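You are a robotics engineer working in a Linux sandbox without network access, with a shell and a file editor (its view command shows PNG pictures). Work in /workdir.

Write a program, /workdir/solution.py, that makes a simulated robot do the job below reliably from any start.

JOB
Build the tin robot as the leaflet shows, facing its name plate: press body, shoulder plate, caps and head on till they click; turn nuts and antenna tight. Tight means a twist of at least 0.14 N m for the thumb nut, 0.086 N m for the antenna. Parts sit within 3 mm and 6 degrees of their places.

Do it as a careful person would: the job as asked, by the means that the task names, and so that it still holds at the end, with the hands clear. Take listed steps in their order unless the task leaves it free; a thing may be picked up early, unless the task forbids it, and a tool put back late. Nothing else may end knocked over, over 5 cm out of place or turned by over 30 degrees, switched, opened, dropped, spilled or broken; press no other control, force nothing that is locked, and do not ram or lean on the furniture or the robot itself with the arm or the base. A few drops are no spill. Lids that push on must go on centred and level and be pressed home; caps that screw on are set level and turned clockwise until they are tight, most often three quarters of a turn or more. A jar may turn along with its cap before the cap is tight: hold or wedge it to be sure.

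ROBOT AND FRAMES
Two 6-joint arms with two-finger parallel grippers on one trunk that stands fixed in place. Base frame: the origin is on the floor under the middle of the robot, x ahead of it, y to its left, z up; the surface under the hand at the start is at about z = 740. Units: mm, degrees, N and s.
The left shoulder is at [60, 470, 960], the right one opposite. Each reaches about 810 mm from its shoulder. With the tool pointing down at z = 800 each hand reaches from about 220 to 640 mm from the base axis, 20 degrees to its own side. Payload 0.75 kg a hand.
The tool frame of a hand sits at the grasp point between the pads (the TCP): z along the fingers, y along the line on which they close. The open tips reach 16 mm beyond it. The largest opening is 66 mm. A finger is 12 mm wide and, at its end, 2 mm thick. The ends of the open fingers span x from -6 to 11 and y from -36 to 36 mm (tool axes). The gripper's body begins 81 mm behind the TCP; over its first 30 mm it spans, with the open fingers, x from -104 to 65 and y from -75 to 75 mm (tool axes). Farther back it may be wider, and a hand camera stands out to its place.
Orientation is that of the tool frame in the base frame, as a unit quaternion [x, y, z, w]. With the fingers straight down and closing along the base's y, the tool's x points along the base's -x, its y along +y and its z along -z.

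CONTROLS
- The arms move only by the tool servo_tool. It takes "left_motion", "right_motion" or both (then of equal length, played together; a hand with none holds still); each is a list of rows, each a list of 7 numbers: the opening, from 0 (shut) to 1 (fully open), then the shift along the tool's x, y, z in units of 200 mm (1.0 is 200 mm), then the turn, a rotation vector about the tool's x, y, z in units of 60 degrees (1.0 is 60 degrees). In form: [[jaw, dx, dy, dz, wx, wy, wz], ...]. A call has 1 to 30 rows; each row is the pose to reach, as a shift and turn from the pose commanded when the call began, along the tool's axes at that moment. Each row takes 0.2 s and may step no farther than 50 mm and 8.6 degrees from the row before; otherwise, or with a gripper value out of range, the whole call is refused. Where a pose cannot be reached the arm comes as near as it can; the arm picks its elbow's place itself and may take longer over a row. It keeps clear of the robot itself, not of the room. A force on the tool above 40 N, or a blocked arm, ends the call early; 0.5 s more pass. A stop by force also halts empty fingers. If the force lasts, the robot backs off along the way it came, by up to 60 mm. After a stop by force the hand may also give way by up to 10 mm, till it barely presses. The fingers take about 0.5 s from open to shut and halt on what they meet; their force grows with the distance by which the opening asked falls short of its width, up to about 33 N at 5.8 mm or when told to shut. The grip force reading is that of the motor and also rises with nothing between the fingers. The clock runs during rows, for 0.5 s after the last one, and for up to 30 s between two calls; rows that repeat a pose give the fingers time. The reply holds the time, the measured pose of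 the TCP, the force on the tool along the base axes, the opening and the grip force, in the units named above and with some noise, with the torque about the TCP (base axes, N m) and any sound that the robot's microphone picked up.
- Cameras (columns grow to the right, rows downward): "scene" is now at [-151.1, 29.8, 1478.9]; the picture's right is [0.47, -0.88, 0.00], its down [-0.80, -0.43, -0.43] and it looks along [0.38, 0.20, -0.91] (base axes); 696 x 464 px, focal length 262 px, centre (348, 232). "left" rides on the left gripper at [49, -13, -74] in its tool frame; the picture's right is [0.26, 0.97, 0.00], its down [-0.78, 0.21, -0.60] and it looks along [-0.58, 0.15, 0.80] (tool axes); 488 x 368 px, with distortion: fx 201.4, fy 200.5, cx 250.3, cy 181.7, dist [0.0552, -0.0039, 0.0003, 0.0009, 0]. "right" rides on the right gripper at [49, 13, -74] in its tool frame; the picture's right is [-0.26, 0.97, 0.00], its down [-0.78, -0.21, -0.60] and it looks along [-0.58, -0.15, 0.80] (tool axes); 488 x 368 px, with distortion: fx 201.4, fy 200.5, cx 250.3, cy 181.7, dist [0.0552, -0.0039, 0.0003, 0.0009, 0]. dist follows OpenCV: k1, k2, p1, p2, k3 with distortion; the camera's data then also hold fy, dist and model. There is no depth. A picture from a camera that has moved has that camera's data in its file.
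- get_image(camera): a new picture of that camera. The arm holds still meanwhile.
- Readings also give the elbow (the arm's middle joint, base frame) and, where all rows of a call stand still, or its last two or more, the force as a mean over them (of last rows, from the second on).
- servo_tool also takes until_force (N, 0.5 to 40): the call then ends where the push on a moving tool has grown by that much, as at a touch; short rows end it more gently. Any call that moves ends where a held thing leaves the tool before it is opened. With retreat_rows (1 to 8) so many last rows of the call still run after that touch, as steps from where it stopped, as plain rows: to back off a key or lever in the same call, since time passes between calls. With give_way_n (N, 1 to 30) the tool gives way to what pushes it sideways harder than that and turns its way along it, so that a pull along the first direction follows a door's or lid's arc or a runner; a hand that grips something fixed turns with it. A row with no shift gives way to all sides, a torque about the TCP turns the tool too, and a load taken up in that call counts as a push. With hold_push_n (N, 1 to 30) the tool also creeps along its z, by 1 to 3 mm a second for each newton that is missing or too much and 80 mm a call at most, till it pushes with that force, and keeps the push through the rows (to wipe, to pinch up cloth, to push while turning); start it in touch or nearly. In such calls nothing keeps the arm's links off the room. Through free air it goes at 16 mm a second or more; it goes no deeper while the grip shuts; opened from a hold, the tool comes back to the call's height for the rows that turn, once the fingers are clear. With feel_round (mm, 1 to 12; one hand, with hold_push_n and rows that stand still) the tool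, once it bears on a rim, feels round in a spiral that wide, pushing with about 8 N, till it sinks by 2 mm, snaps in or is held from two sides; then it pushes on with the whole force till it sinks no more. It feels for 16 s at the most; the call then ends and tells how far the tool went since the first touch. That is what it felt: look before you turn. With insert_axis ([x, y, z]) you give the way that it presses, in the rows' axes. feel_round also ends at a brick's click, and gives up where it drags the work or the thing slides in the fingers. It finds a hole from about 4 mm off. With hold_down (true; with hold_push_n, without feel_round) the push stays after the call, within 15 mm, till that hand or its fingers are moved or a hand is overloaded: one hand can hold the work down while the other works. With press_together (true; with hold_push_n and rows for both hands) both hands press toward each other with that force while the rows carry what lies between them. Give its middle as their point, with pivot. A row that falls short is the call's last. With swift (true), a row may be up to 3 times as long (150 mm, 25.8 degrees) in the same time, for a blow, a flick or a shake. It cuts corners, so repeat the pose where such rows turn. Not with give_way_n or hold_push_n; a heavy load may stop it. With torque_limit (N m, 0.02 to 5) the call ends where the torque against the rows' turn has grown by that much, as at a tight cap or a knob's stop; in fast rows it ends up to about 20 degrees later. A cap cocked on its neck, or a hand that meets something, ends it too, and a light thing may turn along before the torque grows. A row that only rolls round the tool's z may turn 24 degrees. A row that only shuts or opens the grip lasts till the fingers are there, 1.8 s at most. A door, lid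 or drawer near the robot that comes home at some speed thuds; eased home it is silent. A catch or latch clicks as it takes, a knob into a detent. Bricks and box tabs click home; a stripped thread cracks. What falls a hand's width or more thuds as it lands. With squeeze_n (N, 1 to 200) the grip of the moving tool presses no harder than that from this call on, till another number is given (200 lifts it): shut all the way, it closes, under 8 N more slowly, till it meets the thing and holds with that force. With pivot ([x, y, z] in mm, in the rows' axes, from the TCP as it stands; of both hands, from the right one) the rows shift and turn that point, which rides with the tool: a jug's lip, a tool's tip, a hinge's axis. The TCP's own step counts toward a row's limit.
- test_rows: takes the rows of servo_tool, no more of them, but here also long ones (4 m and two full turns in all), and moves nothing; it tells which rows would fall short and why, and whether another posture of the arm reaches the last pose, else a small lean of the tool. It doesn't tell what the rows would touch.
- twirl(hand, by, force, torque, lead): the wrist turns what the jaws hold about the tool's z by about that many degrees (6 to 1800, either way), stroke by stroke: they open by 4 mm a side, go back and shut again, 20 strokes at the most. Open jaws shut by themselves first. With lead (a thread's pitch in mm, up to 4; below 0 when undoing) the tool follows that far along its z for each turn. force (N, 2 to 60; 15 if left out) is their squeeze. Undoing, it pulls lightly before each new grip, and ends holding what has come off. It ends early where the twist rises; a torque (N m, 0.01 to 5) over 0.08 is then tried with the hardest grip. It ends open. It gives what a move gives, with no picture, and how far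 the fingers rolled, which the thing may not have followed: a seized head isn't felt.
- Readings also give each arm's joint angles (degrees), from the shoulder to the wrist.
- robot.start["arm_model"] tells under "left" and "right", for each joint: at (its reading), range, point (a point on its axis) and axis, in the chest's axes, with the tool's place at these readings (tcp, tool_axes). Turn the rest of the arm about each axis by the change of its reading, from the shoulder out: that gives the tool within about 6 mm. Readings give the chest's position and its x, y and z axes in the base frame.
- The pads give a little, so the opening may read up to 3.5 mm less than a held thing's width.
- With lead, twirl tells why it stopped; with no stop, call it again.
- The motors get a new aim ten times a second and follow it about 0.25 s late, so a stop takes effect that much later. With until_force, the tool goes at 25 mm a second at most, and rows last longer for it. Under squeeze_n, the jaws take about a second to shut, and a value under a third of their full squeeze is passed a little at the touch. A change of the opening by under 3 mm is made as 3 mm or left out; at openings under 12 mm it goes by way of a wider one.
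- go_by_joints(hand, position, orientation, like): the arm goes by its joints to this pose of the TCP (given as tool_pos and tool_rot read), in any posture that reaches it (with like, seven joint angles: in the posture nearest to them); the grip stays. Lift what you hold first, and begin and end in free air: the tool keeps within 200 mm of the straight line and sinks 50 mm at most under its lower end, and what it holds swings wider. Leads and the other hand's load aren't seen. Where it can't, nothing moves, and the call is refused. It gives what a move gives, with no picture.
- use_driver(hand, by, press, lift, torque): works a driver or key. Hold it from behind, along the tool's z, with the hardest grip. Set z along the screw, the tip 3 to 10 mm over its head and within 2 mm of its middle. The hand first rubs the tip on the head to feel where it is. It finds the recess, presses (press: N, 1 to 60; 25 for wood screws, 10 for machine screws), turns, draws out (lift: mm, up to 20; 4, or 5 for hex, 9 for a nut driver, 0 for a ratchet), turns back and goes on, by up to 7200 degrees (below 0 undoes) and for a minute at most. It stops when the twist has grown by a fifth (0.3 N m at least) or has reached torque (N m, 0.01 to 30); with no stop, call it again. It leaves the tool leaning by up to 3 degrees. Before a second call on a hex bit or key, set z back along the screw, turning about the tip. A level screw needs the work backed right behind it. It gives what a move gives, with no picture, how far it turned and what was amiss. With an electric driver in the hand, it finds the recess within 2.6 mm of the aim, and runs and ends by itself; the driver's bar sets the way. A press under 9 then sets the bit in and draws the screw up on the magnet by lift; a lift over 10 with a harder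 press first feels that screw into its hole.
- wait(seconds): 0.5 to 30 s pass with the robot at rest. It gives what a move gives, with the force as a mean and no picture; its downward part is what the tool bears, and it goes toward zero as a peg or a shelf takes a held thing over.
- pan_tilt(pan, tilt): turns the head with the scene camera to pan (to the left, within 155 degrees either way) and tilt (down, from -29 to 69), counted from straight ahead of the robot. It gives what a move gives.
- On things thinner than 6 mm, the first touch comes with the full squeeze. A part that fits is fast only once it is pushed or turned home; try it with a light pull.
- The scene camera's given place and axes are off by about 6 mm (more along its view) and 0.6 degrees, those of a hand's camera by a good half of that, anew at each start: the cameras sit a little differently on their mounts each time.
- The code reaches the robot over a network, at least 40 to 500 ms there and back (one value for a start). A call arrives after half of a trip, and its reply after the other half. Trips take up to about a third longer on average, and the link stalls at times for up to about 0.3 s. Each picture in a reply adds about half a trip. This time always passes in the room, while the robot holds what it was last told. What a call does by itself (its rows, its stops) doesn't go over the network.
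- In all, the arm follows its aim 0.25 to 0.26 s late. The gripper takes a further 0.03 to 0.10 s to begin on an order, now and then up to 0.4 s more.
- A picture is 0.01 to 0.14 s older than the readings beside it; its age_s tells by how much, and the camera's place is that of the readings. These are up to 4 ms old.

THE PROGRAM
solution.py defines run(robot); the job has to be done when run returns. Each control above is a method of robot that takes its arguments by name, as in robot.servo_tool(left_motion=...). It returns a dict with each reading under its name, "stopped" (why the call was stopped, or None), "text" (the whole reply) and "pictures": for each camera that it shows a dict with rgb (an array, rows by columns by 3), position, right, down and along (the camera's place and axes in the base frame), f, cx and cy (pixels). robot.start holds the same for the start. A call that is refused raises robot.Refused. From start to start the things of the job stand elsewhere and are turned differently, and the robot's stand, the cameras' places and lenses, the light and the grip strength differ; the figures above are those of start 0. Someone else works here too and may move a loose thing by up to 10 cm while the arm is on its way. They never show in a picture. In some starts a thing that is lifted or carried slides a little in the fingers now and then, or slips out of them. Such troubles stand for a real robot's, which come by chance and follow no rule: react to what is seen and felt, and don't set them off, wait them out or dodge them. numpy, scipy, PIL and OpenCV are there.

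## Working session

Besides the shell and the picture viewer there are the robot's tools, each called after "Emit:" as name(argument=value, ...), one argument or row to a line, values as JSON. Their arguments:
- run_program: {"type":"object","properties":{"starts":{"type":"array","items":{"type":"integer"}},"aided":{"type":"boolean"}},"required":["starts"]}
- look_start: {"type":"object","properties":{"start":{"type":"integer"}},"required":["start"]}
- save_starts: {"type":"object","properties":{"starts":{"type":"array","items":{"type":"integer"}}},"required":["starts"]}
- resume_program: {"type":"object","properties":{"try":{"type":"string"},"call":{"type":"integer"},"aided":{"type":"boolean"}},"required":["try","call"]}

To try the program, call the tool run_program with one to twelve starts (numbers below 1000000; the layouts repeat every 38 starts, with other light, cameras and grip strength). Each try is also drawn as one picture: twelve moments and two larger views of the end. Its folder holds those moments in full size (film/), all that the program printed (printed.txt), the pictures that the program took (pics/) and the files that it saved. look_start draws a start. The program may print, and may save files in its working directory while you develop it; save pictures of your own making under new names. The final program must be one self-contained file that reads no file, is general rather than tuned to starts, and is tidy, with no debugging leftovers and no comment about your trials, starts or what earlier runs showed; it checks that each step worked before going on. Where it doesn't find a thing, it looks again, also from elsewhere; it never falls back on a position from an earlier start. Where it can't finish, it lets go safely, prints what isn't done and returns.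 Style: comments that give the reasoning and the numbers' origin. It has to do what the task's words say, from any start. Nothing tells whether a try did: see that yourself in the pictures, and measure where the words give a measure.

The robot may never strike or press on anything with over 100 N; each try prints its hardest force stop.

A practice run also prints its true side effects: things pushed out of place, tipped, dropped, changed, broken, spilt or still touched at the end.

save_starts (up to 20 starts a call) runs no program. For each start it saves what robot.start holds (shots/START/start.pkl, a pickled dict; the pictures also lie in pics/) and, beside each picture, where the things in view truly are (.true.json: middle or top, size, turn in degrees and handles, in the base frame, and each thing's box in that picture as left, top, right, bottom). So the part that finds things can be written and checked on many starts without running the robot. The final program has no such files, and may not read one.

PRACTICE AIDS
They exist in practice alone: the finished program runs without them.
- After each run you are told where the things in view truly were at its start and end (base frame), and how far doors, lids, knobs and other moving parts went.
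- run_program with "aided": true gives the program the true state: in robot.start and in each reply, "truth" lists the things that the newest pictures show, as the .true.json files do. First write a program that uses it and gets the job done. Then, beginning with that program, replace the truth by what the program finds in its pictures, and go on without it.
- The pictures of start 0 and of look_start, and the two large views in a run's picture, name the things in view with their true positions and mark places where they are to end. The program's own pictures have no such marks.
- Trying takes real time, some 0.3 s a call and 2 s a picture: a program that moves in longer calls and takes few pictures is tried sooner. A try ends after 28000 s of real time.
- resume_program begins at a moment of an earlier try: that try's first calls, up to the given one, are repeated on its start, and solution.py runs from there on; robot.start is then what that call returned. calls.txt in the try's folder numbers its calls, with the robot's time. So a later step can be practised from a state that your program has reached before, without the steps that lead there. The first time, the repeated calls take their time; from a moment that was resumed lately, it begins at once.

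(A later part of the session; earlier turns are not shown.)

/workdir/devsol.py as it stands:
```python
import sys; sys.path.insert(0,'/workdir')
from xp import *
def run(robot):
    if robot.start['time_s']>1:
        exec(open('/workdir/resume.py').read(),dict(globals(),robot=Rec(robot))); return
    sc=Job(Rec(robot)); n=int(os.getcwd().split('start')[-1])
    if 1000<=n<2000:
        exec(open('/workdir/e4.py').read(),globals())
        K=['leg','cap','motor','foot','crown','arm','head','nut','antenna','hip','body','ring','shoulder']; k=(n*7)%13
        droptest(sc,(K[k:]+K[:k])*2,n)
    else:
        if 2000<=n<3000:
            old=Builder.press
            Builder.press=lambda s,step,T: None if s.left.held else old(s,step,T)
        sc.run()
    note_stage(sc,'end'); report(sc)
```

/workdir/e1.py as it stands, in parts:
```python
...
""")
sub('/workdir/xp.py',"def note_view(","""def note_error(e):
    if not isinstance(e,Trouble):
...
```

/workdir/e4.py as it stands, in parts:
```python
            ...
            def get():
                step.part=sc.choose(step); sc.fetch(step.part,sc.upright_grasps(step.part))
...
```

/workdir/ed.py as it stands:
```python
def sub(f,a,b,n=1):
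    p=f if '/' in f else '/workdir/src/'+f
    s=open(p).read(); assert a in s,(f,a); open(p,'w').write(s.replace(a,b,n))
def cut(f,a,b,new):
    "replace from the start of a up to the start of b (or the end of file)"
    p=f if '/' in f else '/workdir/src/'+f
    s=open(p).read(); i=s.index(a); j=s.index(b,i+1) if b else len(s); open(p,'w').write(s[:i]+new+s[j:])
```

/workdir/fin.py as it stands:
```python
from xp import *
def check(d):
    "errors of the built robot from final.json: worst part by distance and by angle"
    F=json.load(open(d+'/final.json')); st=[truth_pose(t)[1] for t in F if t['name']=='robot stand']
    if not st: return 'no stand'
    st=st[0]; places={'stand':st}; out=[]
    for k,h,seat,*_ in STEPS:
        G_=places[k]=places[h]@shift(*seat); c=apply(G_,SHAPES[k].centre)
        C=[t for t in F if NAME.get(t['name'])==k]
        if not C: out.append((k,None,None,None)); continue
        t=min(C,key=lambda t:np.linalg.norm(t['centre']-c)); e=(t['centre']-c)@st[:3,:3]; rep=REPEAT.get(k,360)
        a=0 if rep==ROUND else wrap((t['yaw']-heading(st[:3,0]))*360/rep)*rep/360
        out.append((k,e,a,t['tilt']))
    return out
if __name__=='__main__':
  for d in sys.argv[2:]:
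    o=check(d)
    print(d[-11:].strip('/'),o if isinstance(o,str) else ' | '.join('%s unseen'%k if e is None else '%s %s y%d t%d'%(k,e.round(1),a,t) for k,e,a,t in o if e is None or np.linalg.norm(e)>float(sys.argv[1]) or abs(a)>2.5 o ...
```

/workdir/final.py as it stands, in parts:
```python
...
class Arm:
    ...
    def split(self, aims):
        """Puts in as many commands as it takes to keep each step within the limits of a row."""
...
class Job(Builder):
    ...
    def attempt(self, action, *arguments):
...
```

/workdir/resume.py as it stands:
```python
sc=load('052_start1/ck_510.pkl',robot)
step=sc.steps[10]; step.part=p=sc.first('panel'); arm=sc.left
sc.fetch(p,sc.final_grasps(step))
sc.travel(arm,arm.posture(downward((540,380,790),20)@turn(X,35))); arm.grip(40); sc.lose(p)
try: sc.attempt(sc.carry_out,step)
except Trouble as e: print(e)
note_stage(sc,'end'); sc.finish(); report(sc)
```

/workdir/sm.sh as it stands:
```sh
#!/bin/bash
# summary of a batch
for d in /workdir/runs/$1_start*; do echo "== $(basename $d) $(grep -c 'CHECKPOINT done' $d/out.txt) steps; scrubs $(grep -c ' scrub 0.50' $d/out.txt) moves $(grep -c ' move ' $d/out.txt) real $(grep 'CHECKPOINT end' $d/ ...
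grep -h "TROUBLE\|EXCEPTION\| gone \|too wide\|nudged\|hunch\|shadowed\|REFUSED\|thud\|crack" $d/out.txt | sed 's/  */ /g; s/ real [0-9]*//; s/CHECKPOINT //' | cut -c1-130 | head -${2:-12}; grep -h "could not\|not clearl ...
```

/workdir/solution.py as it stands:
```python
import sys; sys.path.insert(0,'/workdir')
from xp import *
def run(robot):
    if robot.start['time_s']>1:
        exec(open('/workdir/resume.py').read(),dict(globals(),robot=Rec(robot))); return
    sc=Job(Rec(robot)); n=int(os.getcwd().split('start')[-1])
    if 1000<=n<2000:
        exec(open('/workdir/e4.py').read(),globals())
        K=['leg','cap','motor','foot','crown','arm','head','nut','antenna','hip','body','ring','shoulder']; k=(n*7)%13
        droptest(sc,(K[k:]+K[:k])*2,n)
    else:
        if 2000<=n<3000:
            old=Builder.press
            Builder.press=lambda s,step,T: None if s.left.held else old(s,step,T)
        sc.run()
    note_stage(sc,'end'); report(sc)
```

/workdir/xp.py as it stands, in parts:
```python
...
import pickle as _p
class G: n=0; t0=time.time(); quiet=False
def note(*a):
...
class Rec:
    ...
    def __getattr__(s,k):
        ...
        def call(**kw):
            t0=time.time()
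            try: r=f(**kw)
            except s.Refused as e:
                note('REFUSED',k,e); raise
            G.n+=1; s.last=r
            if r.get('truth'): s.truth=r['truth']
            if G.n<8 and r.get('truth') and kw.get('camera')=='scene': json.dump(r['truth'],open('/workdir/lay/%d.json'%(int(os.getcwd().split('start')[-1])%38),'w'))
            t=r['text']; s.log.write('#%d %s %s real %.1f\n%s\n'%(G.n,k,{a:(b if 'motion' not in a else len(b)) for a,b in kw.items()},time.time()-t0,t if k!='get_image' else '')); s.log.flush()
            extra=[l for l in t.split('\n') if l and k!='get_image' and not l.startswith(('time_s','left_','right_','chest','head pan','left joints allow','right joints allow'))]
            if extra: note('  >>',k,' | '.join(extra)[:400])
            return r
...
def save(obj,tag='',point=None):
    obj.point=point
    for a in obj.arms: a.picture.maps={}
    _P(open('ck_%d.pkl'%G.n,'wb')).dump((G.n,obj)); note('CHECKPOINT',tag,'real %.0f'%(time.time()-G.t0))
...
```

```bash
cd /workdir; ./sm.sh 060 14; grep -h " site \| drag \| move \|shadowed\|blocker" runs/060_start14/out.txt runs/060_start1005/out.txt | cut -c1-150
```

```text
== 060_start1003 0 steps; scrubs 0 moves 75 real 2783
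234 >> servo_tool heard: thud
254 hunch motor [454.41 304.71 752.79]
339 >> servo_tool heard: thud
419 >> servo_tool heard: thud
475 >> servo_tool heard: thud
560 TROUBLE not found
628 TROUBLE not found
696 TROUBLE not found
707 >> servo_tool heard: thud
741 hunch nut [557.89 493.96 749.64]
1088 TROUBLE no hand can get at the leg
1091 TROUBLE no hand can get at the leg
1094 TROUBLE no hand can get at the leg
1138 hunch cap [334.73 7.73 755.69]
0_start1003 foot [ 148.4 -142.6  -15.9] y-110 t0 | foot [ 104.4 -142.6  -15.9] y-110 t0 | leg [  70.9 -239.9  -31.7] y0 t0 | leg [  26.9 -239.9  -31.7] y0 t0 | hip [ 428.4 -159.5  -78. ] y-69 t0 | nut [301.4 -97.9 -88.7] y0 t0 | nut [257.4 -97.9 -88.7] y0 t0 | body [ 234.5 -202.1  -82.5] y-89 t180 |
== 060_start1005 0 steps; scrubs 0 moves 3 real 
131 shadowed body [584.88 357.86 767.91]
131 TROUBLE no hand can get at the body
151 shadowed body [584.87 357.83 767.91]
151 TROUBLE no hand can get at the body
171 shadowed body [584.86 357.8 767.91]
171 TROUBLE no hand can get at the body
191 shadowed body [584.86 357.78 767.91]
191 TROUBLE no hand can get at the body
211 shadowed body [584.86 357.75 767.91]
211 TROUBLE no hand can get at the body
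231 shadowed body [584.86 357.75 767.9 ]
231 TROUBLE no hand can get at the body
251 shadowed body [584.86 357.72 767.9 ]
251 TROUBLE no hand can get at the body
== 060_start14 0 steps; scrubs 0 moves 4 real 376
149 shadowed head [ 718.84 -245.77 760.8 ]
149 TROUBLE no hand can get at the head
170 shadowed head [ 718.85 -245.78 760.8 ]
170 TROUBLE no hand can get at the head
189 shadowed head [ 718.89 -245.81 760.8 ]
189 TROUBLE no hand can get at the head
210 shadowed head [ 718.93 -245.81 760.8 ]
210 TROUBLE no hand can get at the head
229 shadowed head [ 718.97 -245.81 760.8 ]
229 TROUBLE no hand can get at the head
249 shadowed head [ 718.99 -245.82 760.8 ]
249 TROUBLE no hand can get at the head
269 shadowed head [ 718.99 -245.82 760.8 ]
269 TROUBLE no hand can get at the head
Giving up, as it failed 7 times over. Not done: foot, foot, leg, leg, hip, nut, nut, body, motor, ke
060_start14 foot [ -93.6 -241.8  -15.9] y98 t0 | foot [  74.2 -233.2  -15.9] y-134 t0 | leg [184.3 -61.8 -31.7] y0 t0 | leg [140.3 -61.8 -31.7] y0 t0 | hip [ 282.2 -139.3  -78. ] y16 t0 | nut [ -47.3 -178.8  -88.7] y0 t0 | nut [ 144.6 -128.4  -88.7] y0 t0 | body [ 250.8 -271.   -90.5] y43 t90 | moto
== 060_start2010 17 steps; scrubs 0 moves 32 real 3393
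529 nudged key -0.91 [ 0. 0.17 -2.31 -0.01 0.4 -0.62] [-4.7 3.7 -1.3]
655 gone arm [ 433.37 -158.87 747.85]
750 nudged cap 1.30 [ 1.32 -0.05 0. 0.03 -0.02 -0. ] [-0.3 1.3 5.5]
754 gone cap [ 595.53 -200.83 747.88]
886 TROUBLE the head is not seen in the fingers
890 TROUBLE a straight move is out of reach of the left arm
899 TROUBLE the head is not where it was
981 TROUBLE the head was not found
1055 TROUBLE the head was not found
1126 TROUBLE the head was not found
1203 TROUBLE the head was not found
Giving up, as it failed 7 times over. Not done: head, crown, antenna.
0_start2010 leg [-44.9   0.4   0.3] y0 t0 | nut unseen | nut unseen | motor unseen | key unseen | panel unseen | head [-122.9   59.2 -176.5] y-129 t137 | crown [-502.1  162.8 -208.7] y0 t0 | antenna [-302.3   92.3 -234.7] y0 t98
57 site [370. 160.] [380. 100.] [569.22 -39.37] 90.28
57 move foot left [0. 0. 9.] 0 0 0 [371.99  44.99 748.44] [545. 330. 740.]
69 move leg left [ 0.  0. 36.] 45 0 0 [314.12 188.54 763.26] [350. 315. 740.]
81 move nut left [0.  0.  8.5] 30 0 0 [384.11  -8.26 747.16] [410. 345. 740.]
92 move shoulder left [ 0.  0. 29.] 180 0 0 [455.18  49.49 757.68] [410. 600. 740.]
104 drag [-69.91  51.41   0.  ] 300 -40 0.92
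114 site [370. 120.] [370. 120.] [505.78  17.94] 106.35
114 drag [-135.78  102.06    0.  ] 225 -20 0.14
123 site [370. 150.] [370. 150.] [374.88 125.44] 120.87
123 drag [-4.88 24.56  0.  ] 345 -20 0.08
133 site [364.33 142.15] [364.33 142.15] [364.33 142.15] 114.42
149 shadowed head [ 718.84 -245.77  760.8 ]
152 site [364.31 142.41] [364.31 142.41] [364.31 142.41] 114.37
170 shadowed head [ 718.85 -245.78  760.8 ]
173 site [364.35 142.41] [364.35 142.41] [364.35 142.41] 114.39
189 shadowed head [ 718.89 -245.81  760.8 ]
192 site [364.33 142.38] [364.33 142.38] [364.33 142.38] 114.43
210 shadowed head [ 718.93 -245.81  760.8 ]
213 site [364.4  142.01] [364.4  142.01] [364.4  142.01] 114.50
229 shadowed head [ 718.97 -245.81  760.8 ]
232 site [364.39 142.22] [364.39 142.22] [364.39 142.22] 114.45
249 shadowed head [ 718.99 -245.82  760.8 ]
252 site [364.53 142.23] [364.53 142.23] [364.53 142.23] 114.39
269 shadowed head [ 718.99 -245.82  760.8 ]
69 site [380. 200.] [380. 200.] [410.34  -2.42] 157.01
69 move leg left [ 0.  0. 36.] 45 0 0 [392.16 138.9  763.23] [245.  45. 740.]
82 move nut left [0.  0.  8.5] 45 0 0 [439.15 156.72 747.18] [425. 390. 740.]
93 move motor left [ 0.  0. 30.] 180 0 0 [324.48 196.5  757.09] [245.05 164.92 740.  ]
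105 drag [-30.37 202.46   0.  ] 300 -20 0.03
115 site [355.   176.19] [355.   176.19] [355.   176.19] 98.54
131 shadowed body [584.88 357.86 767.91]
134 site [354.73 176.11] [354.73 176.11] [354.73 176.11] 98.39
151 shadowed body [584.87 357.83 767.91]
154 site [354.83 176.26] [354.83 176.26] [354.83 176.26] 98.43
171 shadowed body [584.86 357.8  767.91]
174 site [354.8  176.43] [354.8  176.43] [354.8  176.43] 98.38
191 shadowed body [584.86 357.78 767.91]
194 site [354.8  176.39] [354.8  176.39] [354.8  176.39] 98.38
211 shadowed body [584.86 357.75 767.91]
214 site [355.02 176.52] [355.02 176.52] [355.02 176.52] 98.41
231 shadowed body [584.86 357.75 767.9 ]
234 site [354.8  176.44] [354.8  176.44] [354.8  176.44] 98.32
251 shadowed body [584.86 357.72 767.9 ]
```

```bash
cd /workdir && awk '$1>=835 && $1<=925' runs/060_start2010/out.txt | grep -v "^[0-9]*     fit l head 0.[0-3]" | cut -c1-200 | head -90; grep -h " press \|heard" runs/060_start2010/out.txt | cut -c1-130
```

```text
836     fit lr ring 0.66/130 shoulder 0.76/222 stand 0.83/41 hip 0.83/55 body 0.84/57 motor 0.00/0 key 0.00/0 panel 0.00/0 arm 0.71/77 arm 0.75/60 cap 0.85/58 cap 0.85/60 jump 2.1
836   in hand [-0.49 -1.56  0.75  0.6   0.65  0.11] 28.60
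836   lined up 28.20 [-1.05  0.19  0.   -0.24  0.48  0.05] [0.17 0.24 0.3  0.75 0.74 1.01]
837   peck depth 3.5 push 2.3 [-1.09 -0.72  0.   -0.09  0.1   0.05] [0. 0. 0.]
838   slid 13.30 13.65 [-0.61 -0.51  0.   -0.08  0.1   0.02] 3.20
839   peck depth -0.7 push 9.2 [ 0.06 -1.    0.   -0.05  0.1  -0.  ] [0. 0. 0.]
840   peck depth -0.4 push 8.2 [-1.44 -0.38  0.   -0.07  0.12 -0.  ] [-0.02  0.55  0.  ]
841   peck depth 1.3 push 4.9 [-1.12 -0.26  0.    0.    0.03 -0.17] [0.41 0.74 0.  ]
842   twice depth 6.6 push 9.8
843   slid -1.50 2.43 [-0.14 -0.68  0.   -0.07 -0.04 -0.2 ] 9.50
845     fit lr ring 0.53/103 shoulder 0.77/209 stand 0.83/37 hip 0.83/56 body 0.84/55 motor 0.00/0 key 0.00/0 panel 0.00/0 arm 0.71/79 arm 0.73/76 cap 0.85/63 cap 0.85/67 jump 3.3
845     fit lr ring 0.53/100 shoulder 0.77/209 stand 0.83/38 hip 0.83/56 body 0.84/55 motor 0.00/0 key 0.00/0 panel 0.00/0 arm 0.71/78 arm 0.73/76 cap 0.85/63 cap 0.85/67 jump 2.9
845     fit lr ring 0.28/101 shoulder 0.76/212 stand 0.83/38 hip 0.83/56 body 0.84/56 motor 0.00/0 key 0.00/0 panel 0.00/0 arm 0.70/79 arm 0.73/76 cap 0.85/63 cap 0.85/67 jump 3.6
845     fit lr ring 0.54/101 shoulder 0.78/208 stand 0.83/38 hip 0.83/56 body 0.84/55 motor 0.00/0 key 0.00/0 panel 0.00/0 arm 0.71/79 arm 0.73/76 cap 0.85/62 cap 0.85/67 jump 3.1
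845     fit lr ring 0.27/86 shoulder 0.75/249 stand 0.83/38 hip 0.83/56 body 0.85/56 motor 0.00/0 key 0.00/0 panel 0.00/0 arm 0.70/78 arm 0.72/76 cap 0.85/65 cap 0.85/67 jump 3.0
845     fit lr ring 0.35/107 shoulder 0.77/208 stand 0.83/37 hip 0.83/56 body 0.84/55 motor 0.00/0 key 0.00/0 panel 0.00/0 arm 0.70/79 arm 0.73/76 cap 0.85/62 cap 0.85/67 jump 2.8
845     fit lr ring 0.43/82 shoulder 0.74/233 stand 0.83/37 hip 0.83/56 body 0.84/55 motor 0.00/0 key 0.00/0 panel 0.00/0 arm 0.71/79 arm 0.72/76 cap 0.84/61 cap 0.85/67 jump 2.7
845     fit lr ring 0.29/100 shoulder 0.76/212 stand 0.83/38 hip 0.83/56 body 0.84/56 motor 0.00/0 key 0.00/0 panel 0.00/0 arm 0.70/79 arm 0.73/76 cap 0.85/63 cap 0.85/67 jump 3.6
845     fit lr ring 0.53/100 shoulder 0.77/209 stand 0.83/38 hip 0.83/56 body 0.84/55 motor 0.00/0 key 0.00/0 panel 0.00/0 arm 0.70/79 arm 0.73/76 cap 0.85/63 cap 0.85/67 jump 4.0
845     fit lr ring 0.41/86 shoulder 0.74/239 stand 0.83/38 hip 0.83/56 body 0.85/55 motor 0.00/0 key 0.00/0 panel 0.00/0 arm 0.71/79 arm 0.73/76 cap 0.85/61 cap 0.85/67 jump 3.0
845     fit lr ring 0.32/120 shoulder 0.76/211 stand 0.83/37 hip 0.83/56 body 0.84/55 motor 0.00/0 key 0.00/0 panel 0.00/0 arm 0.70/79 arm 0.72/76 cap 0.85/61 cap 0.85/67 jump 2.3
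845     fit lr ring 0.53/101 shoulder 0.78/207 stand 0.83/38 hip 0.83/56 body 0.84/55 motor 0.00/0 key 0.00/0 panel 0.00/0 arm 0.71/79 arm 0.73/76 cap 0.85/63 cap 0.85/67 jump 2.9
845     fit lr ring 0.29/96 shoulder 0.77/215 stand 0.83/38 hip 0.83/56 body 0.85/56 motor 0.00/0 key 0.00/0 panel 0.00/0 arm 0.70/79 arm 0.73/76 cap 0.85/63 cap 0.85/67 jump 2.6
845     fit lr ring 0.39/88 shoulder 0.76/212 stand 0.83/37 hip 0.83/56 body 0.85/55 motor 0.00/0 key 0.00/0 panel 0.00/0 arm 0.70/79 arm 0.73/76 cap 0.85/64 cap 0.85/67 jump 2.5
845     fit lr ring 0.36/86 shoulder 0.78/219 stand 0.83/38 hip 0.83/56 body 0.84/55 motor 0.00/0 key 0.00/0 panel 0.00/0 arm 0.71/79 arm 0.73/76 cap 0.85/63 cap 0.85/67 jump 3.5
845     fit lr ring 0.54/102 shoulder 0.78/206 stand 0.83/37 hip 0.83/56 body 0.84/55 motor 0.00/0 key 0.00/0 panel 0.00/0 arm 0.70/79 arm 0.73/76 cap 0.85/63 cap 0.85/67 jump 2.6
845   in hand [-0.31 -0.72  0.7   8.28 -1.17  0.07] 28.40
845   in place 2.33 [ 0.12 -0.23  0.   -1.97 -7.67 -0.21]
848     fit lr ring 0.66/126 shoulder 0.76/237 stand 0.83/36 hip 0.82/57 body 0.85/57 motor 0.00/0 key 0.00/0 panel 0.00/0 arm 0.73/77 arm 0.78/52 cap 0.85/49 cap 0.85/56 jump 2.7
848   in hand [-0.31 -0.81  1.11  6.29 -0.77  0.07] 28.30
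848   lined up 35.91 [-1.59 -0.08  0.   -1.94 -5.47  0.08] [0.16 0.25 0.28 0.77 0.67 1.02]
851     fit lr ring 0.67/125 shoulder 0.74/237 stand 0.84/37 hip 0.83/58 body 0.85/57 motor 0.00/0 key 0.00/0 panel 0.00/0 arm 0.72/79 arm 0.77/54 cap 0.86/53 cap 0.85/59 jump 1.8
851   in hand [-0.37 -0.98  0.98  4.82 -0.39  0.06] 28.30
851   lined up 28.26 [-1.77 -0.51  0.    0.07  1.54  0.23] [0.15 0.24 0.27 0.72 0.65 1.02]
852   peck depth 4.4 push 2.2 [-0.79  0.04  0.    0.05  0.   -0.16] [0. 0. 0.]
853   peck depth -1.6 push 11.9 [-0.84 -1.1   0.   -0.25  0.22  0.13] [0. 0. 0.]
854   peck depth -1.5 push 12.8 [-0.83 -1.24  0.   -0.35  0.16 -0.03] [0.25 0.33 0.  ]
855   peck depth 4.8 push 1.8 [ 0.35  0.46  0.   -0.02 -0.06 -0.24] [0.5 0.7 0. ]
856   slid -1.50 0.53 [-0.2  -0.2   0.   -0.04 -0.04 -0.25] 6.30
858     fit lr ring 0.52/97 shoulder 0.78/207 stand 0.83/37 hip 0.83/56 body 0.85/57 motor 0.00/0 key 0.00/0 panel 0.00/0 arm 0.70/76 arm 0.72/77 cap 0.85/60 cap 0.82/72 jump 1.7
858     fit lr ring 0.51/98 shoulder 0.76/223 stand 0.83/38 hip 0.83/56 body 0.85/57 motor 0.00/0 key 0.00/0 panel 0.00/0 arm 0.70/76 arm 0.73/77 cap 0.85/59 cap 0.82/72 jump 2.2
858     fit lr ring 0.31/62 shoulder 0.78/243 stand 0.83/37 hip 0.83/56 body 0.85/57 motor 0.00/0 key 0.00/0 panel 0.00/0 arm 0.70/77 arm 0.72/77 cap 0.85/59 cap 0.83/72 jump 1.9
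858     fit lr ring 0.40/95 shoulder 0.78/206 stand 0.83/38 hip 0.83/56 body 0.85/57 motor 0.00/0 key 0.00/0 panel 0.00/0 arm 0.70/76 arm 0.72/77 cap 0.85/59 cap 0.82/72 jump 2.8
858     fit lr ring 0.24/27 shoulder 0.73/268 stand 0.83/37 hip 0.83/56 body 0.85/57 motor 0.00/0 key 0.00/0 panel 0.00/0 arm 0.69/76 arm 0.72/77 cap 0.85/59 cap 0.82/73 jump 1.8
858     fit lr ring 0.54/97 shoulder 0.78/207 stand 0.83/37 hip 0.83/56 body 0.85/57 motor 0.00/0 key 0.00/0 panel 0.00/0 arm 0.69/77 arm 0.72/77 cap 0.85/60 cap 0.82/72 jump 2.2
858     fit lr ring 0.59/77 shoulder 0.76/227 stand 0.83/37 hip 0.83/56 body 0.85/57 motor 0.00/0 key 0.00/0 panel 0.00/0 arm 0.69/77 arm 0.73/77 cap 0.85/59 cap 0.83/72 jump 2.5
858     fit lr ring 0.27/97 shoulder 0.77/211 stand 0.83/37 hip 0.83/56 body 0.85/57 motor 0.00/0 key 0.00/0 panel 0.00/0 arm 0.69/76 arm 0.72/77 cap 0.85/60 cap 0.82/72 jump 2.7
858     fit lr ring 0.59/83 shoulder 0.77/229 stand 0.83/37 hip 0.83/56 body 0.85/57 motor 0.00/0 key 0.00/0 panel 0.00/0 arm 0.70/76 arm 0.72/77 cap 0.85/59 cap 0.82/72 jump 2.7
858     fit lr ring 0.26/62 shoulder 0.77/246 stand 0.83/38 hip 0.83/56 body 0.85/57 motor 0.00/0 key 0.00/0 panel 0.00/0 arm 0.70/76 arm 0.73/77 cap 0.85/59 cap 0.83/72 jump 2.5
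858     fit lr ring 0.51/82 shoulder 0.77/224 stand 0.83/37 hip 0.83/56 body 0.85/57 motor 0.00/0 key 0.00/0 panel 0.00/0 arm 0.70/76 arm 0.72/77 cap 0.84/60 cap 0.83/72 jump 2.5
858     fit lr ring 0.40/88 shoulder 0.78/215 stand 0.83/38 hip 0.83/56 body 0.85/57 motor 0.00/0 key 0.00/0 panel 0.00/0 arm 0.70/76 arm 0.73/77 cap 0.85/60 cap 0.82/72 jump 3.1
858     fit lr ring 0.41/87 shoulder 0.78/215 stand 0.83/38 hip 0.83/56 body 0.85/57 motor 0.00/0 key 0.00/0 panel 0.00/0 arm 0.70/76 arm 0.73/77 cap 0.85/59 cap 0.82/72 jump 2.2
858     fit lr ring 0.39/81 shoulder 0.78/218 stand 0.83/37 hip 0.83/56 body 0.85/57 motor 0.00/0 key 0.00/0 panel 0.00/0 arm 0.69/77 arm 0.72/77 cap 0.85/60 cap 0.81/72 jump 2.4
858     fit lr ring 0.39/34 shoulder 0.77/248 stand 0.83/37 hip 0.83/56 body 0.85/57 motor 0.00/0 key 0.00/0 panel 0.00/0 arm 0.70/77 arm 0.72/77 cap 0.85/59 cap 0.82/73 jump 2.0
858     fit lr ring 0.36/94 shoulder 0.78/207 stand 0.83/37 hip 0.83/56 body 0.85/57 motor 0.00/0 key 0.00/0 panel 0.00/0 arm 0.69/77 arm 0.72/77 cap 0.85/60 cap 0.82/72 jump 2.2
858   in hand [-0.41 -0.88  0.77  4.63 -0.44 -0.01] 28.10
858   in place 0.10 [-0.63  0.14  0.   -0.14  0.12 -0.38]
862     fit lr ring 0.59/115 shoulder 0.80/219 stand 0.82/38 hip 0.83/56 body 0.85/57 motor 0.00/0 key 0.00/0 panel 0.00/0 arm 0.73/85 arm 0.78/71 cap 0.86/49 cap 0.84/63 jump 2.2
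862     fit lr ring 0.60/115 shoulder 0.80/219 stand 0.82/38 hip 0.83/56 body 0.85/57 motor 0.00/0 key 0.00/0 panel 0.00/0 arm 0.73/86 arm 0.78/71 cap 0.86/49 cap 0.84/63 jump 2.1
862     fit lr ring 0.60/116 shoulder 0.80/218 stand 0.83/39 hip 0.83/56 body 0.85/57 motor 0.00/0 key 0.00/0 panel 0.00/0 arm 0.73/85 arm 0.78/71 cap 0.86/49 cap 0.84/63 jump 2.7
862     fit lr ring 0.61/117 shoulder 0.80/216 stand 0.82/38 hip 0.83/56 body 0.85/57 motor 0.00/0 key 0.00/0 panel 0.00/0 arm 0.73/85 arm 0.78/71 cap 0.86/49 cap 0.84/63 jump 3.7
862 placed ring 0.61 0.53 [-0.34  0.24  0.    1.14 -0.42 -0.23]
863 CHECKPOINT done ring real 2391
863    truth [[-0.9, 6.0, 160.6, 0.0, 0.0, 58.0]]
864 move head right [ 0.   0.  20.3] 0 -80 15 [ 565.41 -126.56  760.84] [358.72  31.29 760.82]
869     fit r head 0.81/105 jump 0.9
870   grasp miss [-2.87 -2.44 -1.21  0.38 -0.08 -0.12] [-10.9  -7.9   1.6] [ 0.28  0.01  0.08  0.17 -0.17  0.05]
874   set down miss [ 1.3   2.47 -0.11 -0.32  0.01  0.1 ] [-2.3 -5.4  4.2]
876 move head left [ 0.   0.  20.3] 180 50 0 [335.57  42.25 760.81] [331.94  41.36 743.61]
880     fit l head 0.83/145 jump 1.7
882     fit l head 0.82/175 jump 0.8
883   grasp miss [-2.59  0.68  1.19 -0.02 -0.23 -0.14] [-2.3  4.   2.7] [ 0.06  0.    0.08  0.02 -0.18  0.07]
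886   in hand [  0.    -2.07   8.93 -12.79  -0.     0.  ] 54.20
886 CHECKPOINT TROUBLE the head is not seen in the fingers real 2438
889   set down miss [-22.29  -9.47 -27.83   2.85  -0.91  -1.45] [-3.9  5.6 28.5]
890 CHECKPOINT TROUBLE a straight move is out of reach of the left arm real 2450
896     fit l stand 0.83/82 foot 0.77/25 foot 0.70/52 leg 0.78/9 leg 0.79/8 hip 0.78/62 nut 0.00/0 nut 0.00/0 body 0.84/59 motor 0.00/0 key 0.65/41 panel 0.00/0 shoulder 0.79/110 arm 0.79/41 arm 0.74/
897 move head left [ 0.   0.  20.3] 0 -50 0 [336.75  32.32 760.8 ] [331.94  26.36 743.61]
899     blob 8642 [360.  59.] head y+ -40 g10076 q0.93 l4678 | head y+ 139 g3968 q0.43 l-4678
899     fit l head 0.50/158 jump 1.2
899     blob 1634 [378. 110.] 
899     blob 1073 [214. -28.] 
899 CHECKPOINT TROUBLE the head is not where it was real 2470
904     fit l stand 0.83/82 foot 0.78/25 foot 0.71/52 leg 0.78/9 leg 0.72/8 hip 0.79/60 nut 0.00/0 nut 0.00/0 body 0.84/58 motor 0.00/0 key 0.66/40 panel 0.00/0 shoulder 0.80/113 arm 0.82/41 arm 0.75/
908 lead [360.55  53.43 752.  ] 1 ['head']
910 CHECKPOINT view real 2490
910     fit l stand 0.83/70 body 0.86/76 hip 0.77/86 arm 0.76/72 panel 0.00/0 foot 0.73/50 foot 0.75/33 motor 0.00/0 leg 0.29/3 leg 0.24/3 antenna 0.00/0 cap 0.86/65 nut 0.00/0 nut 0.00/0 jump 1.9
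910     blob 2924 [354.  52.] head y+ 50 g2971 q0.91 l1073 | head y+ -129 g1524 q0.50 l-1073
910     blob 2409 [209. -77.] 
910     blob 299 [496. 141.] 
462   press 14 0.36 [ 0.08 -0.22  0.    0.23  0.16 -0.09] [ 2.3 -1.7 12.2] [ 0.96 -1.   -1.04]
463   press 21 0.36 [ 0.08 -0.22  0.    0.23  0.16 -0.09] [ 2.8 -2.7 16. ] [ 0.77 -1.   -1.14]
464   >> servo_tool heard: snap
464   press 28 0.36 [ 0.08 -0.22  0.    0.23  0.16 -0.09] [ 5.7 -4.9 17.2] [ 0.56 -1.04 -2.25]
608   press 14 1.59 [ 0.03  0.13  0.    0.25 -0.44  0.08] [ 2.7 -2.  14.7] [-0.18 -0.55  1.  ]
609   press 21 1.59 [ 0.03  0.13  0.    0.25 -0.44  0.08] [-0.9  0.3 15.5] [-0.28 -0.45  0.9 ]
610   press 28 1.59 [ 0.03  0.13  0.    0.25 -0.44  0.08] [ 0.2  0.6 18.8] [-0.48 -0.34  0.79]
611   >> servo_tool heard: snap
611   press 35 1.59 [ 0.03  0.13  0.    0.25 -0.44  0.08] [-1.5  2.5 21.4] [-0.67 -0.07 -0.21]
741   press 14 1.19 [ 1.4  -0.08  0.    0.02 -0.03 -0.05] [ 1.7 -1.7 11.3] [ 0.88 -0.15 -0.81]
742   press 21 1.19 [ 1.4  -0.08  0.    0.02 -0.03 -0.05] [ 2.  -1.6 15.5] [ 0.88 -0.25 -1.01]
743   >> servo_tool heard: snap
743   press 28 1.19 [ 1.4  -0.08  0.    0.02 -0.03 -0.05] [ 3.9 -3.5 19.7] [ 1.18 -0.66 -1.81]
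800   press 14 0.67 [-0.58 -0.18  0.    0.02  0.01 -0.12] [1.7 0.1 9.7] [-0.65 -1.02 -0.42]
801   press 21 0.67 [-0.58 -0.18  0.    0.02  0.01 -0.12] [ 0.2 -0.1 13.5] [-0.64 -0.92 -0.61]
802   press 28 0.67 [-0.58 -0.18  0.    0.02  0.01 -0.12] [-1.5  0.8 18.7] [-0.65 -0.82 -0.71]
803   press 35 0.67 [-0.58 -0.18  0.    0.02  0.01 -0.12] [-0.2 -0.5 20. ] [-0.65 -0.93 -0.81]
804   >> servo_tool heard: snap
804   press 42 0.67 [-0.58 -0.18  0.    0.02  0.01 -0.12] [ 2.  -1.9 25.9] [-0.35 -1.04 -2.02]
```

```bash
cd /workdir && cat mont.py | head -20; awk '$1>=876 && $1<=890' runs/060_start2010/out.txt | cut -c1-100 | sed -n 1,30p; cd runs/060_start2010; ls ov_08[789]* ov_0910*; python - <<'E'
import cv2,numpy as np
ims=[cv2.resize(cv2.imread(f),(650,490)) for f in ('ov_0882l.jpg','ov_0886l.jpg','ov_0899l.jpg','ov_0910l.jpg')]
cv2.imwrite('/tmp/a.png',np.vstack([np.hstack(ims[:2]),np.hstack(ims[2:])]))
E
```

```text
import sys,cv2,numpy as np
def mont(files,out,cols=2,scale=1.0,crop=None,label=True):
    ims=[]
    for f in files:
        im=cv2.imread(f) if isinstance(f,str) else f
        if crop: im=im[crop[1]:crop[3],crop[0]:crop[2]]
        im=cv2.resize(im,None,fx=scale,fy=scale,interpolation=cv2.INTER_CUBIC if scale>=1 else cv2.INTER_AREA)
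        if label and isinstance(f,str): cv2.putText(im,'/'.join(f.split('/')[-3:]).replace('pics/',''),(2,12),0,0.45,(0,255,255),1)
        ims.append(im)
    h=max(i.shape[0] for i in ims); w=max(i.shape[1] for i in ims)
    rows=(len(ims)+cols-1)//cols
    M=np.zeros((rows*h,cols*w,3),np.uint8)
    for k,i in enumerate(ims):
        M[k//cols*h:k//cols*h+i.shape[0],k%cols*w:k%cols*w+i.shape[1]]=i
    cv2.imwrite(out,M)
if __name__=='__main__':
    mont(sys.argv[4:],sys.argv[1],int(sys.argv[2]),float(sys.argv[3]))
876 move head left [ 0.   0.  20.3] 180 50 0 [335.57  42.25 760.81] [331.94  41.36 743.61]
880     fit l head 0.83/145 jump 1.7
882     fit l head 0.82/175 jump 0.8
883   grasp miss [-2.59  0.68  1.19 -0.02 -0.23 -0.14] [-2.3  4.   2.7] [ 0.06  0.    0.08  0.02 -0.
886     fit l head 0.11/190 jump 0.8
886     fit l head 0.14/189 jump 2.7
886     fit l head 0.18/181 jump 2.1
886     fit l head 0.24/178 jump 2.2
886     fit l head 0.19/157 jump 3.6
886     fit l head 0.12/194 jump 0.9
886     fit l head 0.11/187 jump 3.9
886     fit l head 0.20/237 jump 1.9
886     fit l head 0.22/195 jump 1.9
886     fit l head 0.14/185 jump 4.2
886     fit l head 0.12/211 jump 1.2
886     fit l head 0.11/179 jump 1.4
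886     fit l head 0.16/171 jump 1.9
886     fit l head 0.25/170 jump 1.9
886     fit l head 0.15/171 jump 2.0
886     fit l head 0.27/180 jump 1.0
886   in hand [  0.    -2.07   8.93 -12.79  -0.     0.  ] 54.20
886 CHECKPOINT TROUBLE the head is not seen in the fingers real 2438
889   set down miss [-22.29  -9.47 -27.83   2.85  -0.91  -1.45] [-3.9  5.6 28.5]
890 CHECKPOINT TROUBLE a straight move is out of reach of the left arm real 2450
ov_0880l.jpg
ov_0882l.jpg
ov_0886l.jpg
ov_0896l.jpg
ov_0899l.jpg
ov_0910l.jpg
```

View /tmp/a.png

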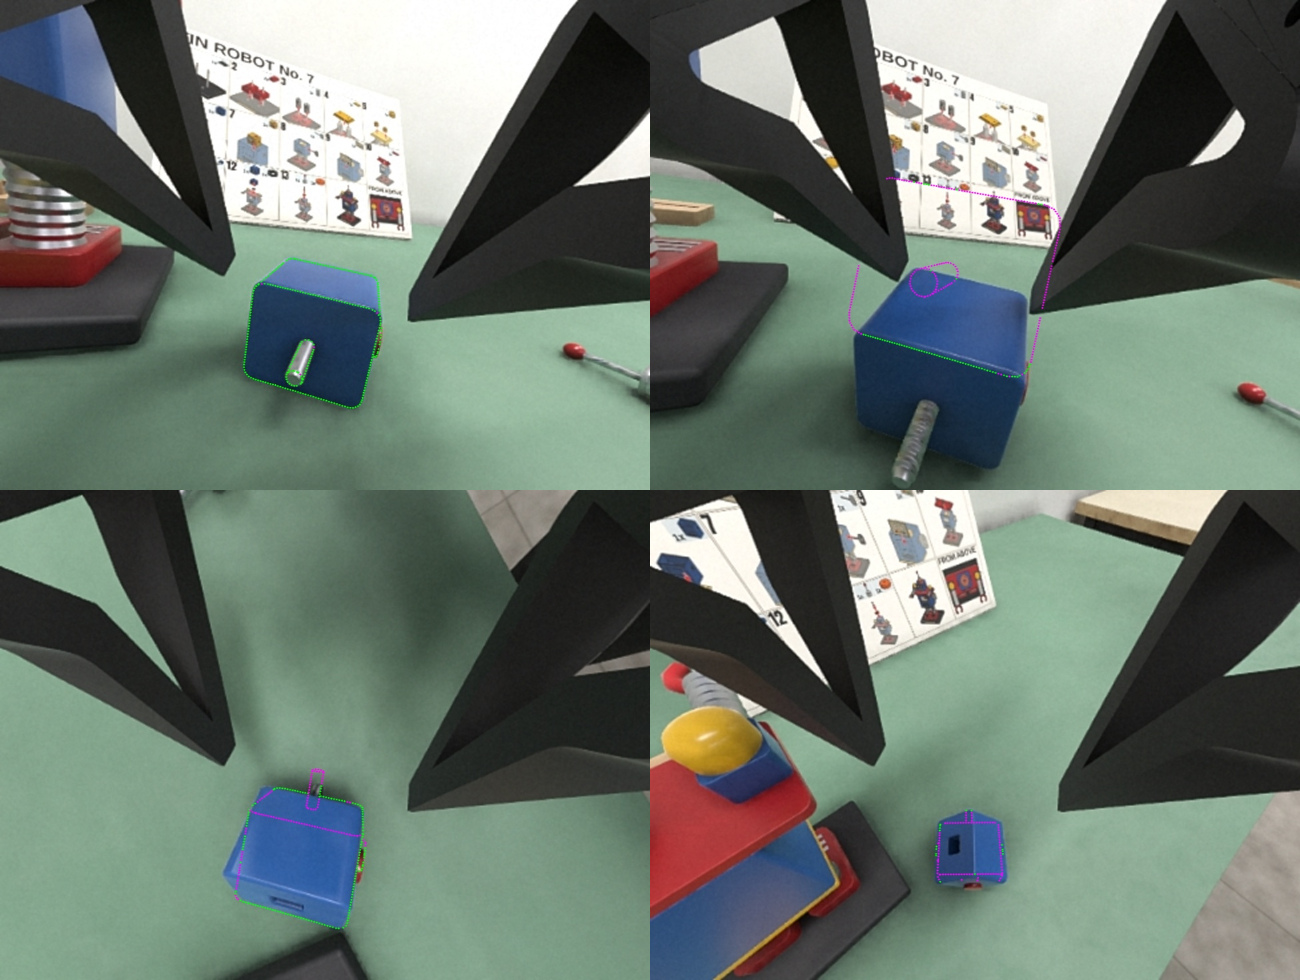

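```bash
cd /workdir && awk '/^#883 /,/^#891/' runs/060_start2010/log.txt | grep -v "^right\|chest\|head pan\|elbow\|allow\|^$\|torque\|joint ang" | cut -c1-160 | tr '\n' ' ' | sed 's/#/\n#/g'; ls runs/060_start2010/pics | tail -3; grep -n "^88[0-9]\|^ *88[0-9]" runs/060_start2010/calls.txt | cut -c1-150 | head -3
```

```text
#883 servo_tool {'left_motion': 8} real 1.9 time_s: 1774.8 left_tool_pos: [349.5, 40.3, 768.1] left_tool_rot: [0.19, 0.924, -0.105, 0.316] left_contact_force: [-2.3, 4.0, 2.7] left_opening: 66.1 left_gripper_force: 0.0 
#884 servo_tool {'left_motion': 1} real 1.5 time_s: 1776.5 left_tool_pos: [351.1, 37.6, 769.2] left_tool_rot: [0.19, 0.922, -0.109, 0.319] left_contact_force: [-0.4, 0.8, 2.5] left_mean force: [-1.83, 2.48, 2.54] left_opening: 52.9 left_gripper_force: 32.8 
#885 servo_tool {'left_motion': 3} real 1.5 time_s: 1777.8 left_tool_pos: [352.5, 36.9, 801.7] left_tool_rot: [0.191, 0.921, -0.112, 0.321] left_contact_force: [2.6, -4.9, -5.2] left_opening: 54.2 left_gripper_force: 1.1 
#886 get_image {'camera': 'left'} real 0.7 
#887 servo_tool {'right_motion': 1} real 2.4 time_s: 1780.6 left_tool_pos: [352.2, 38.0, 802.2] left_tool_rot: [0.191, 0.921, -0.111, 0.321] left_contact_force: [2.7, -5.4, -3.5] left_mean force: [2.5, -5.24, -3.93] left_opening: 46.8 left_gripper_force: 33.0 
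#888 servo_tool {'left_motion': 11} real 4.3 time_s: 1784.8 left_tool_pos: [357.6, 51.5, 800.3] left_tool_rot: [-0.423, 0.797, 0.167, 0.399] left_contact_force: [0.6, 8.4, 9.2] left_opening: 46.8 left_gripper_force: 33.3 
#889 servo_tool {'left_motion': 8} real 2.6 time_s: 1787.1 left_tool_pos: [347.8, 37.9, 797.3] left_tool_rot: [-0.415, 0.8, 0.153, 0.405] left_contact_force: [-3.9, 5.6, 28.5] left_opening: 47.0 left_gripper_force: 33.4 
#890 servo_tool {'left_motion': 1} real 1.2 time_s: 1788.3 left_tool_pos: [344.7, 45.9, 761.9] left_tool_rot: [-0.415, 0.805, 0.172, 0.388] left_contact_force: [1.8, -4.9, 0.2] left_mean force: [-1.13, 1.77, 7.89] left_opening: 66.1 left_gripper_force: 0.1 
#891 servo_tool {'left_motion': 1} real 0.7 995_left.png
997_left.json
997_left.png
880:880 1770.6 s get_image
881:881 1772.0 s servo_tool
882:882 1772.2 s get_image
```

```bash
cd /workdir && grep -h "DROP\|believed\|RECOVERED\|FAILED\|TROUBLE\|hunch\| site \| drag " runs/060_start1003/out.txt | cut -c1-210
```

```text
38 site [360. 270.] [410.   0.] [531.59  28.11] 10.04
109 drag [-121.76  -27.77    0.  ] 0 -30 0.05
119 site [360. 220.] [360. 220.] [428.42  22.71] 23.65
119 drag [-68.42 197.29   0.  ] 90 -20 0.08
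129 site [364.93 201.84] [364.93 201.84] [364.93 201.84] 90.69
169 DROP cap h 97 [335.  45.] []
177   believed cap [323.4  -59.26 747.84] [-0. -0. -1.]
220 RECOVERED cap calls 51 believed yaw 60 []
237 DROP motor h 144 [395. 360.] [([446.0, 298.0, 753.0], -52.0, 90)]
254   hunch motor [454.41 304.71 752.79]
254   believed motor [440.8  294.35 752.72] [-0.  1. -0.]
284 RECOVERED motor calls 47 believed yaw -100 [([433.0, 330.0, 787.0], -100.0, 0)]
301 DROP foot h 93 [365. 405.] [([515.0, 335.0, 748.0], -20.0, 0), ([364.0, 400.0, 748.0], 85.0, 0)]
306   believed foot [360.69 397.48 748.46] [ 0. -0.  1.]
312 RECOVERED foot calls 11 believed yaw 84 [([366.0, 399.0, 780.0], 85.0, 0)]
342 DROP crown h 113 [455. 105.] [([465.0, 113.0, 842.0], -12.0, 4)]
349   believed crown [447.2 114.4 745. ] [ 0. -0. -1.]
393 RECOVERED crown calls 51 believed yaw 120 [([360.0, 63.0, 779.0], 136.0, 1)]
423 DROP arm h 158 [560. 540.] [([627.0, -286.0, 748.0], 88.0, 0), ([536.0, 501.0, 748.0], 134.0, 180)]
428   believed arm [535.25 498.73 747.9 ] [0. 0. 1.]
434 RECOVERED arm calls 11 believed yaw -45 [([538.0, 501.0, 780.0], 135.0, 179)]
479 DROP head h 161 [440.  75.] []
560 CHECKPOINT TROUBLE not found real 877
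628 CHECKPOINT TROUBLE not found real 1053
696 CHECKPOINT TROUBLE not found real 1226
696 FAILED head it failed 3 times over
711 DROP nut h 110 [455. 480.] [([673.0, -135.0, 747.0], 35.0, 0), ([563.0, 493.0, 749.0], -154.0, 90)]
741   hunch nut [557.89 493.96 749.64]
741   believed nut [561.21 487.57 749.64] [ 0.  1. -0.]
759 RECOVERED nut calls 48 believed yaw -60 [([464.0, 486.0, 780.0], 143.0, 1)]
790 DROP antenna h 91 [425.  75.] []
795   believed antenna [479.26 172.93 747.28] [-0.    0.99 -0.14]
829 RECOVERED antenna calls 39 believed yaw 140 []
846 DROP hip h 105 [515. 630.] [([511.0, 655.0, 745.0], -23.0, 0)]
868   believed hip [509.92 650.33 745.52] [-0. -0.  1.]
874 RECOVERED hip calls 28 believed yaw 156 [([514.0, 651.0, 779.0], -23.0, 1)]
892 DROP body h 116 [560. 450.] [([462.0, 400.0, 768.0], 70.0, 90)]
899   believed body [458.69 396.12 768.  ] [-0.  1.  0.]
931 RECOVERED body calls 39 believed yaw -34 [([563.0, 444.0, 808.0], -34.0, 180)]
961 DROP ring h 80 [455. 120.] [([460.0, 53.0, 745.0], -37.0, 180)]
980   believed ring [454.39  47.97 745.4 ] [ 0. -0.  1.]
986 RECOVERED ring calls 25 believed yaw 0 [([463.0, 50.0, 781.0], -36.0, 179)]
1016 DROP shoulder h 110 [410. 570.] []
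1035   believed shoulder [415.69 559.49 757.68] [0. 0. 1.]
1041 RECOVERED shoulder calls 25 believed yaw 167 []
1058 DROP leg h 84 [455. 225.] [([620.0, 189.0, 763.0], 90.0, 0), ([603.0, 257.0, 763.0], -163.0, 0)]
1088   believed leg [411.83 160.64 751.93] [0. 1. 0.]
1088 CHECKPOINT TROUBLE no hand can get at the leg real 2008
1091   believed leg [411.83 160.64 751.93] [0. 1. 0.]
1091 CHECKPOINT TROUBLE no hand can get at the leg real 2016
1094   believed leg [411.83 160.64 751.93] [0. 1. 0.]
1094 CHECKPOINT TROUBLE no hand can get at the leg real 2023
1094 FAILED leg it failed 3 times over
1108 DROP cap h 86 [305. -30.] []
1138   hunch cap [334.73   7.73 755.69]
1138   believed cap [334.73   7.73 747.84] [-0.  0. -1.]
1182 RECOVERED cap calls 74 believed yaw -80 []
1199 DROP motor h 131 [395. 480.] [([426.0, 338.0, 757.0], -121.0, 0)]
1220   believed motor [452.99 551.91 757.65] [-1. -0. -0.]
1263 RECOVERED motor calls 64 believed yaw -98 []
1280 DROP foot h 103 [380. 405.] [([516.0, 333.0, 748.0], -20.0, 0), ([381.0, 407.0, 748.0], 161.0, 0)]
1285   believed foot [402.03 395.25 748.45] [-0. -0.  1.]
1291 RECOVERED foot calls 11 believed yaw -160 []
1308 DROP crown h 69 [455. 210.] [([355.0, 67.0, 745.0], 136.0, 0)]
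1338   hunch crown [456.11 192.15 755.61]
1338   believed crown [458.93 188.02 755.61] [0. 1. 0.]
1345 CHECKPOINT TROUBLE the fingers met something on the way to the crown real 2528
1348   believed crown [458.53 188.09 755.62] [0. 1. 0.]
1352 CHECKPOINT TROUBLE the fingers met something on the way to the crown real 2536
1355   believed crown [458.86 187.96 755.62] [-0.  1.  0.]
1371 CHECKPOINT TROUBLE the crown is not where it was real 2566
1371 FAILED crown it failed 3 times over
1385 DROP arm h 125 [545. 540.] [([627.0, -286.0, 748.0], 88.0, 0), ([531.0, 545.0, 748.0], 101.0, 180)]
1404   believed arm [503.5  510.07 747.9 ] [ 0. -0.  1.]
1410 RECOVERED arm calls 25 believed yaw -52 []
1427 DROP nut h 145 [500. 480.] [([673.0, -135.0, 747.0], 35.0, 0), ([457.0, 485.0, 747.0], 142.0, 0)]
1458   hunch nut [542.41 552.29 740.  ]
1458   believed nut [542.41 552.29 747.2 ] [-0.  0.  1.]
1465 RECOVERED nut calls 38 believed yaw -0 []
```

```bash
cd /workdir && python - <<'E'
from ed import *
sub('/workdir/xp.py',"            if r.get('truth'): s.truth=r['truth']\n","""            if r.get('truth'):
                s.truth=r['truth']
                for t in r['truth']: G.every[t['name'],tuple(np.round(t['centre']))]=t
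""")
sub('/workdir/xp.py',"class G: n=0;","class G: every={}; n=0;")
sub('/workdir/devsol.py',"    if 1000<=n<2000:","""    if 4180<=n<4300:
        sc.attempt(sc.take_stock,sc.kit); save(sc,'stock'); json.dump(list(G.every.values()),open('/workdir/lay/%d.json'%(n%38),'w'))
        os.system('cp ck_%d.pkl /workdir/lay/%d.pkl; rm -f ck_*.pkl'%(G.n,n%38)); robot.pan_tilt(pan=150,tilt=-25); return
    if 1000<=n<2000:""")
sub('/workdir/xp.py',"            if G.n<8 and r.get('truth') and kw.get('camera')=='scene': json.dump(r['truth'],open('/workdir/lay/%d.json'%(int(os.getcwd().split('start')[-1])%38),'w'))\n","")
E
cp devsol.py solution.py; python -c "import xp"; df -h /workdir | tail -1; du -sh runs
```

```text
/dev/vda        252G  7.9G   74G  10% /
6.3G	runs
```

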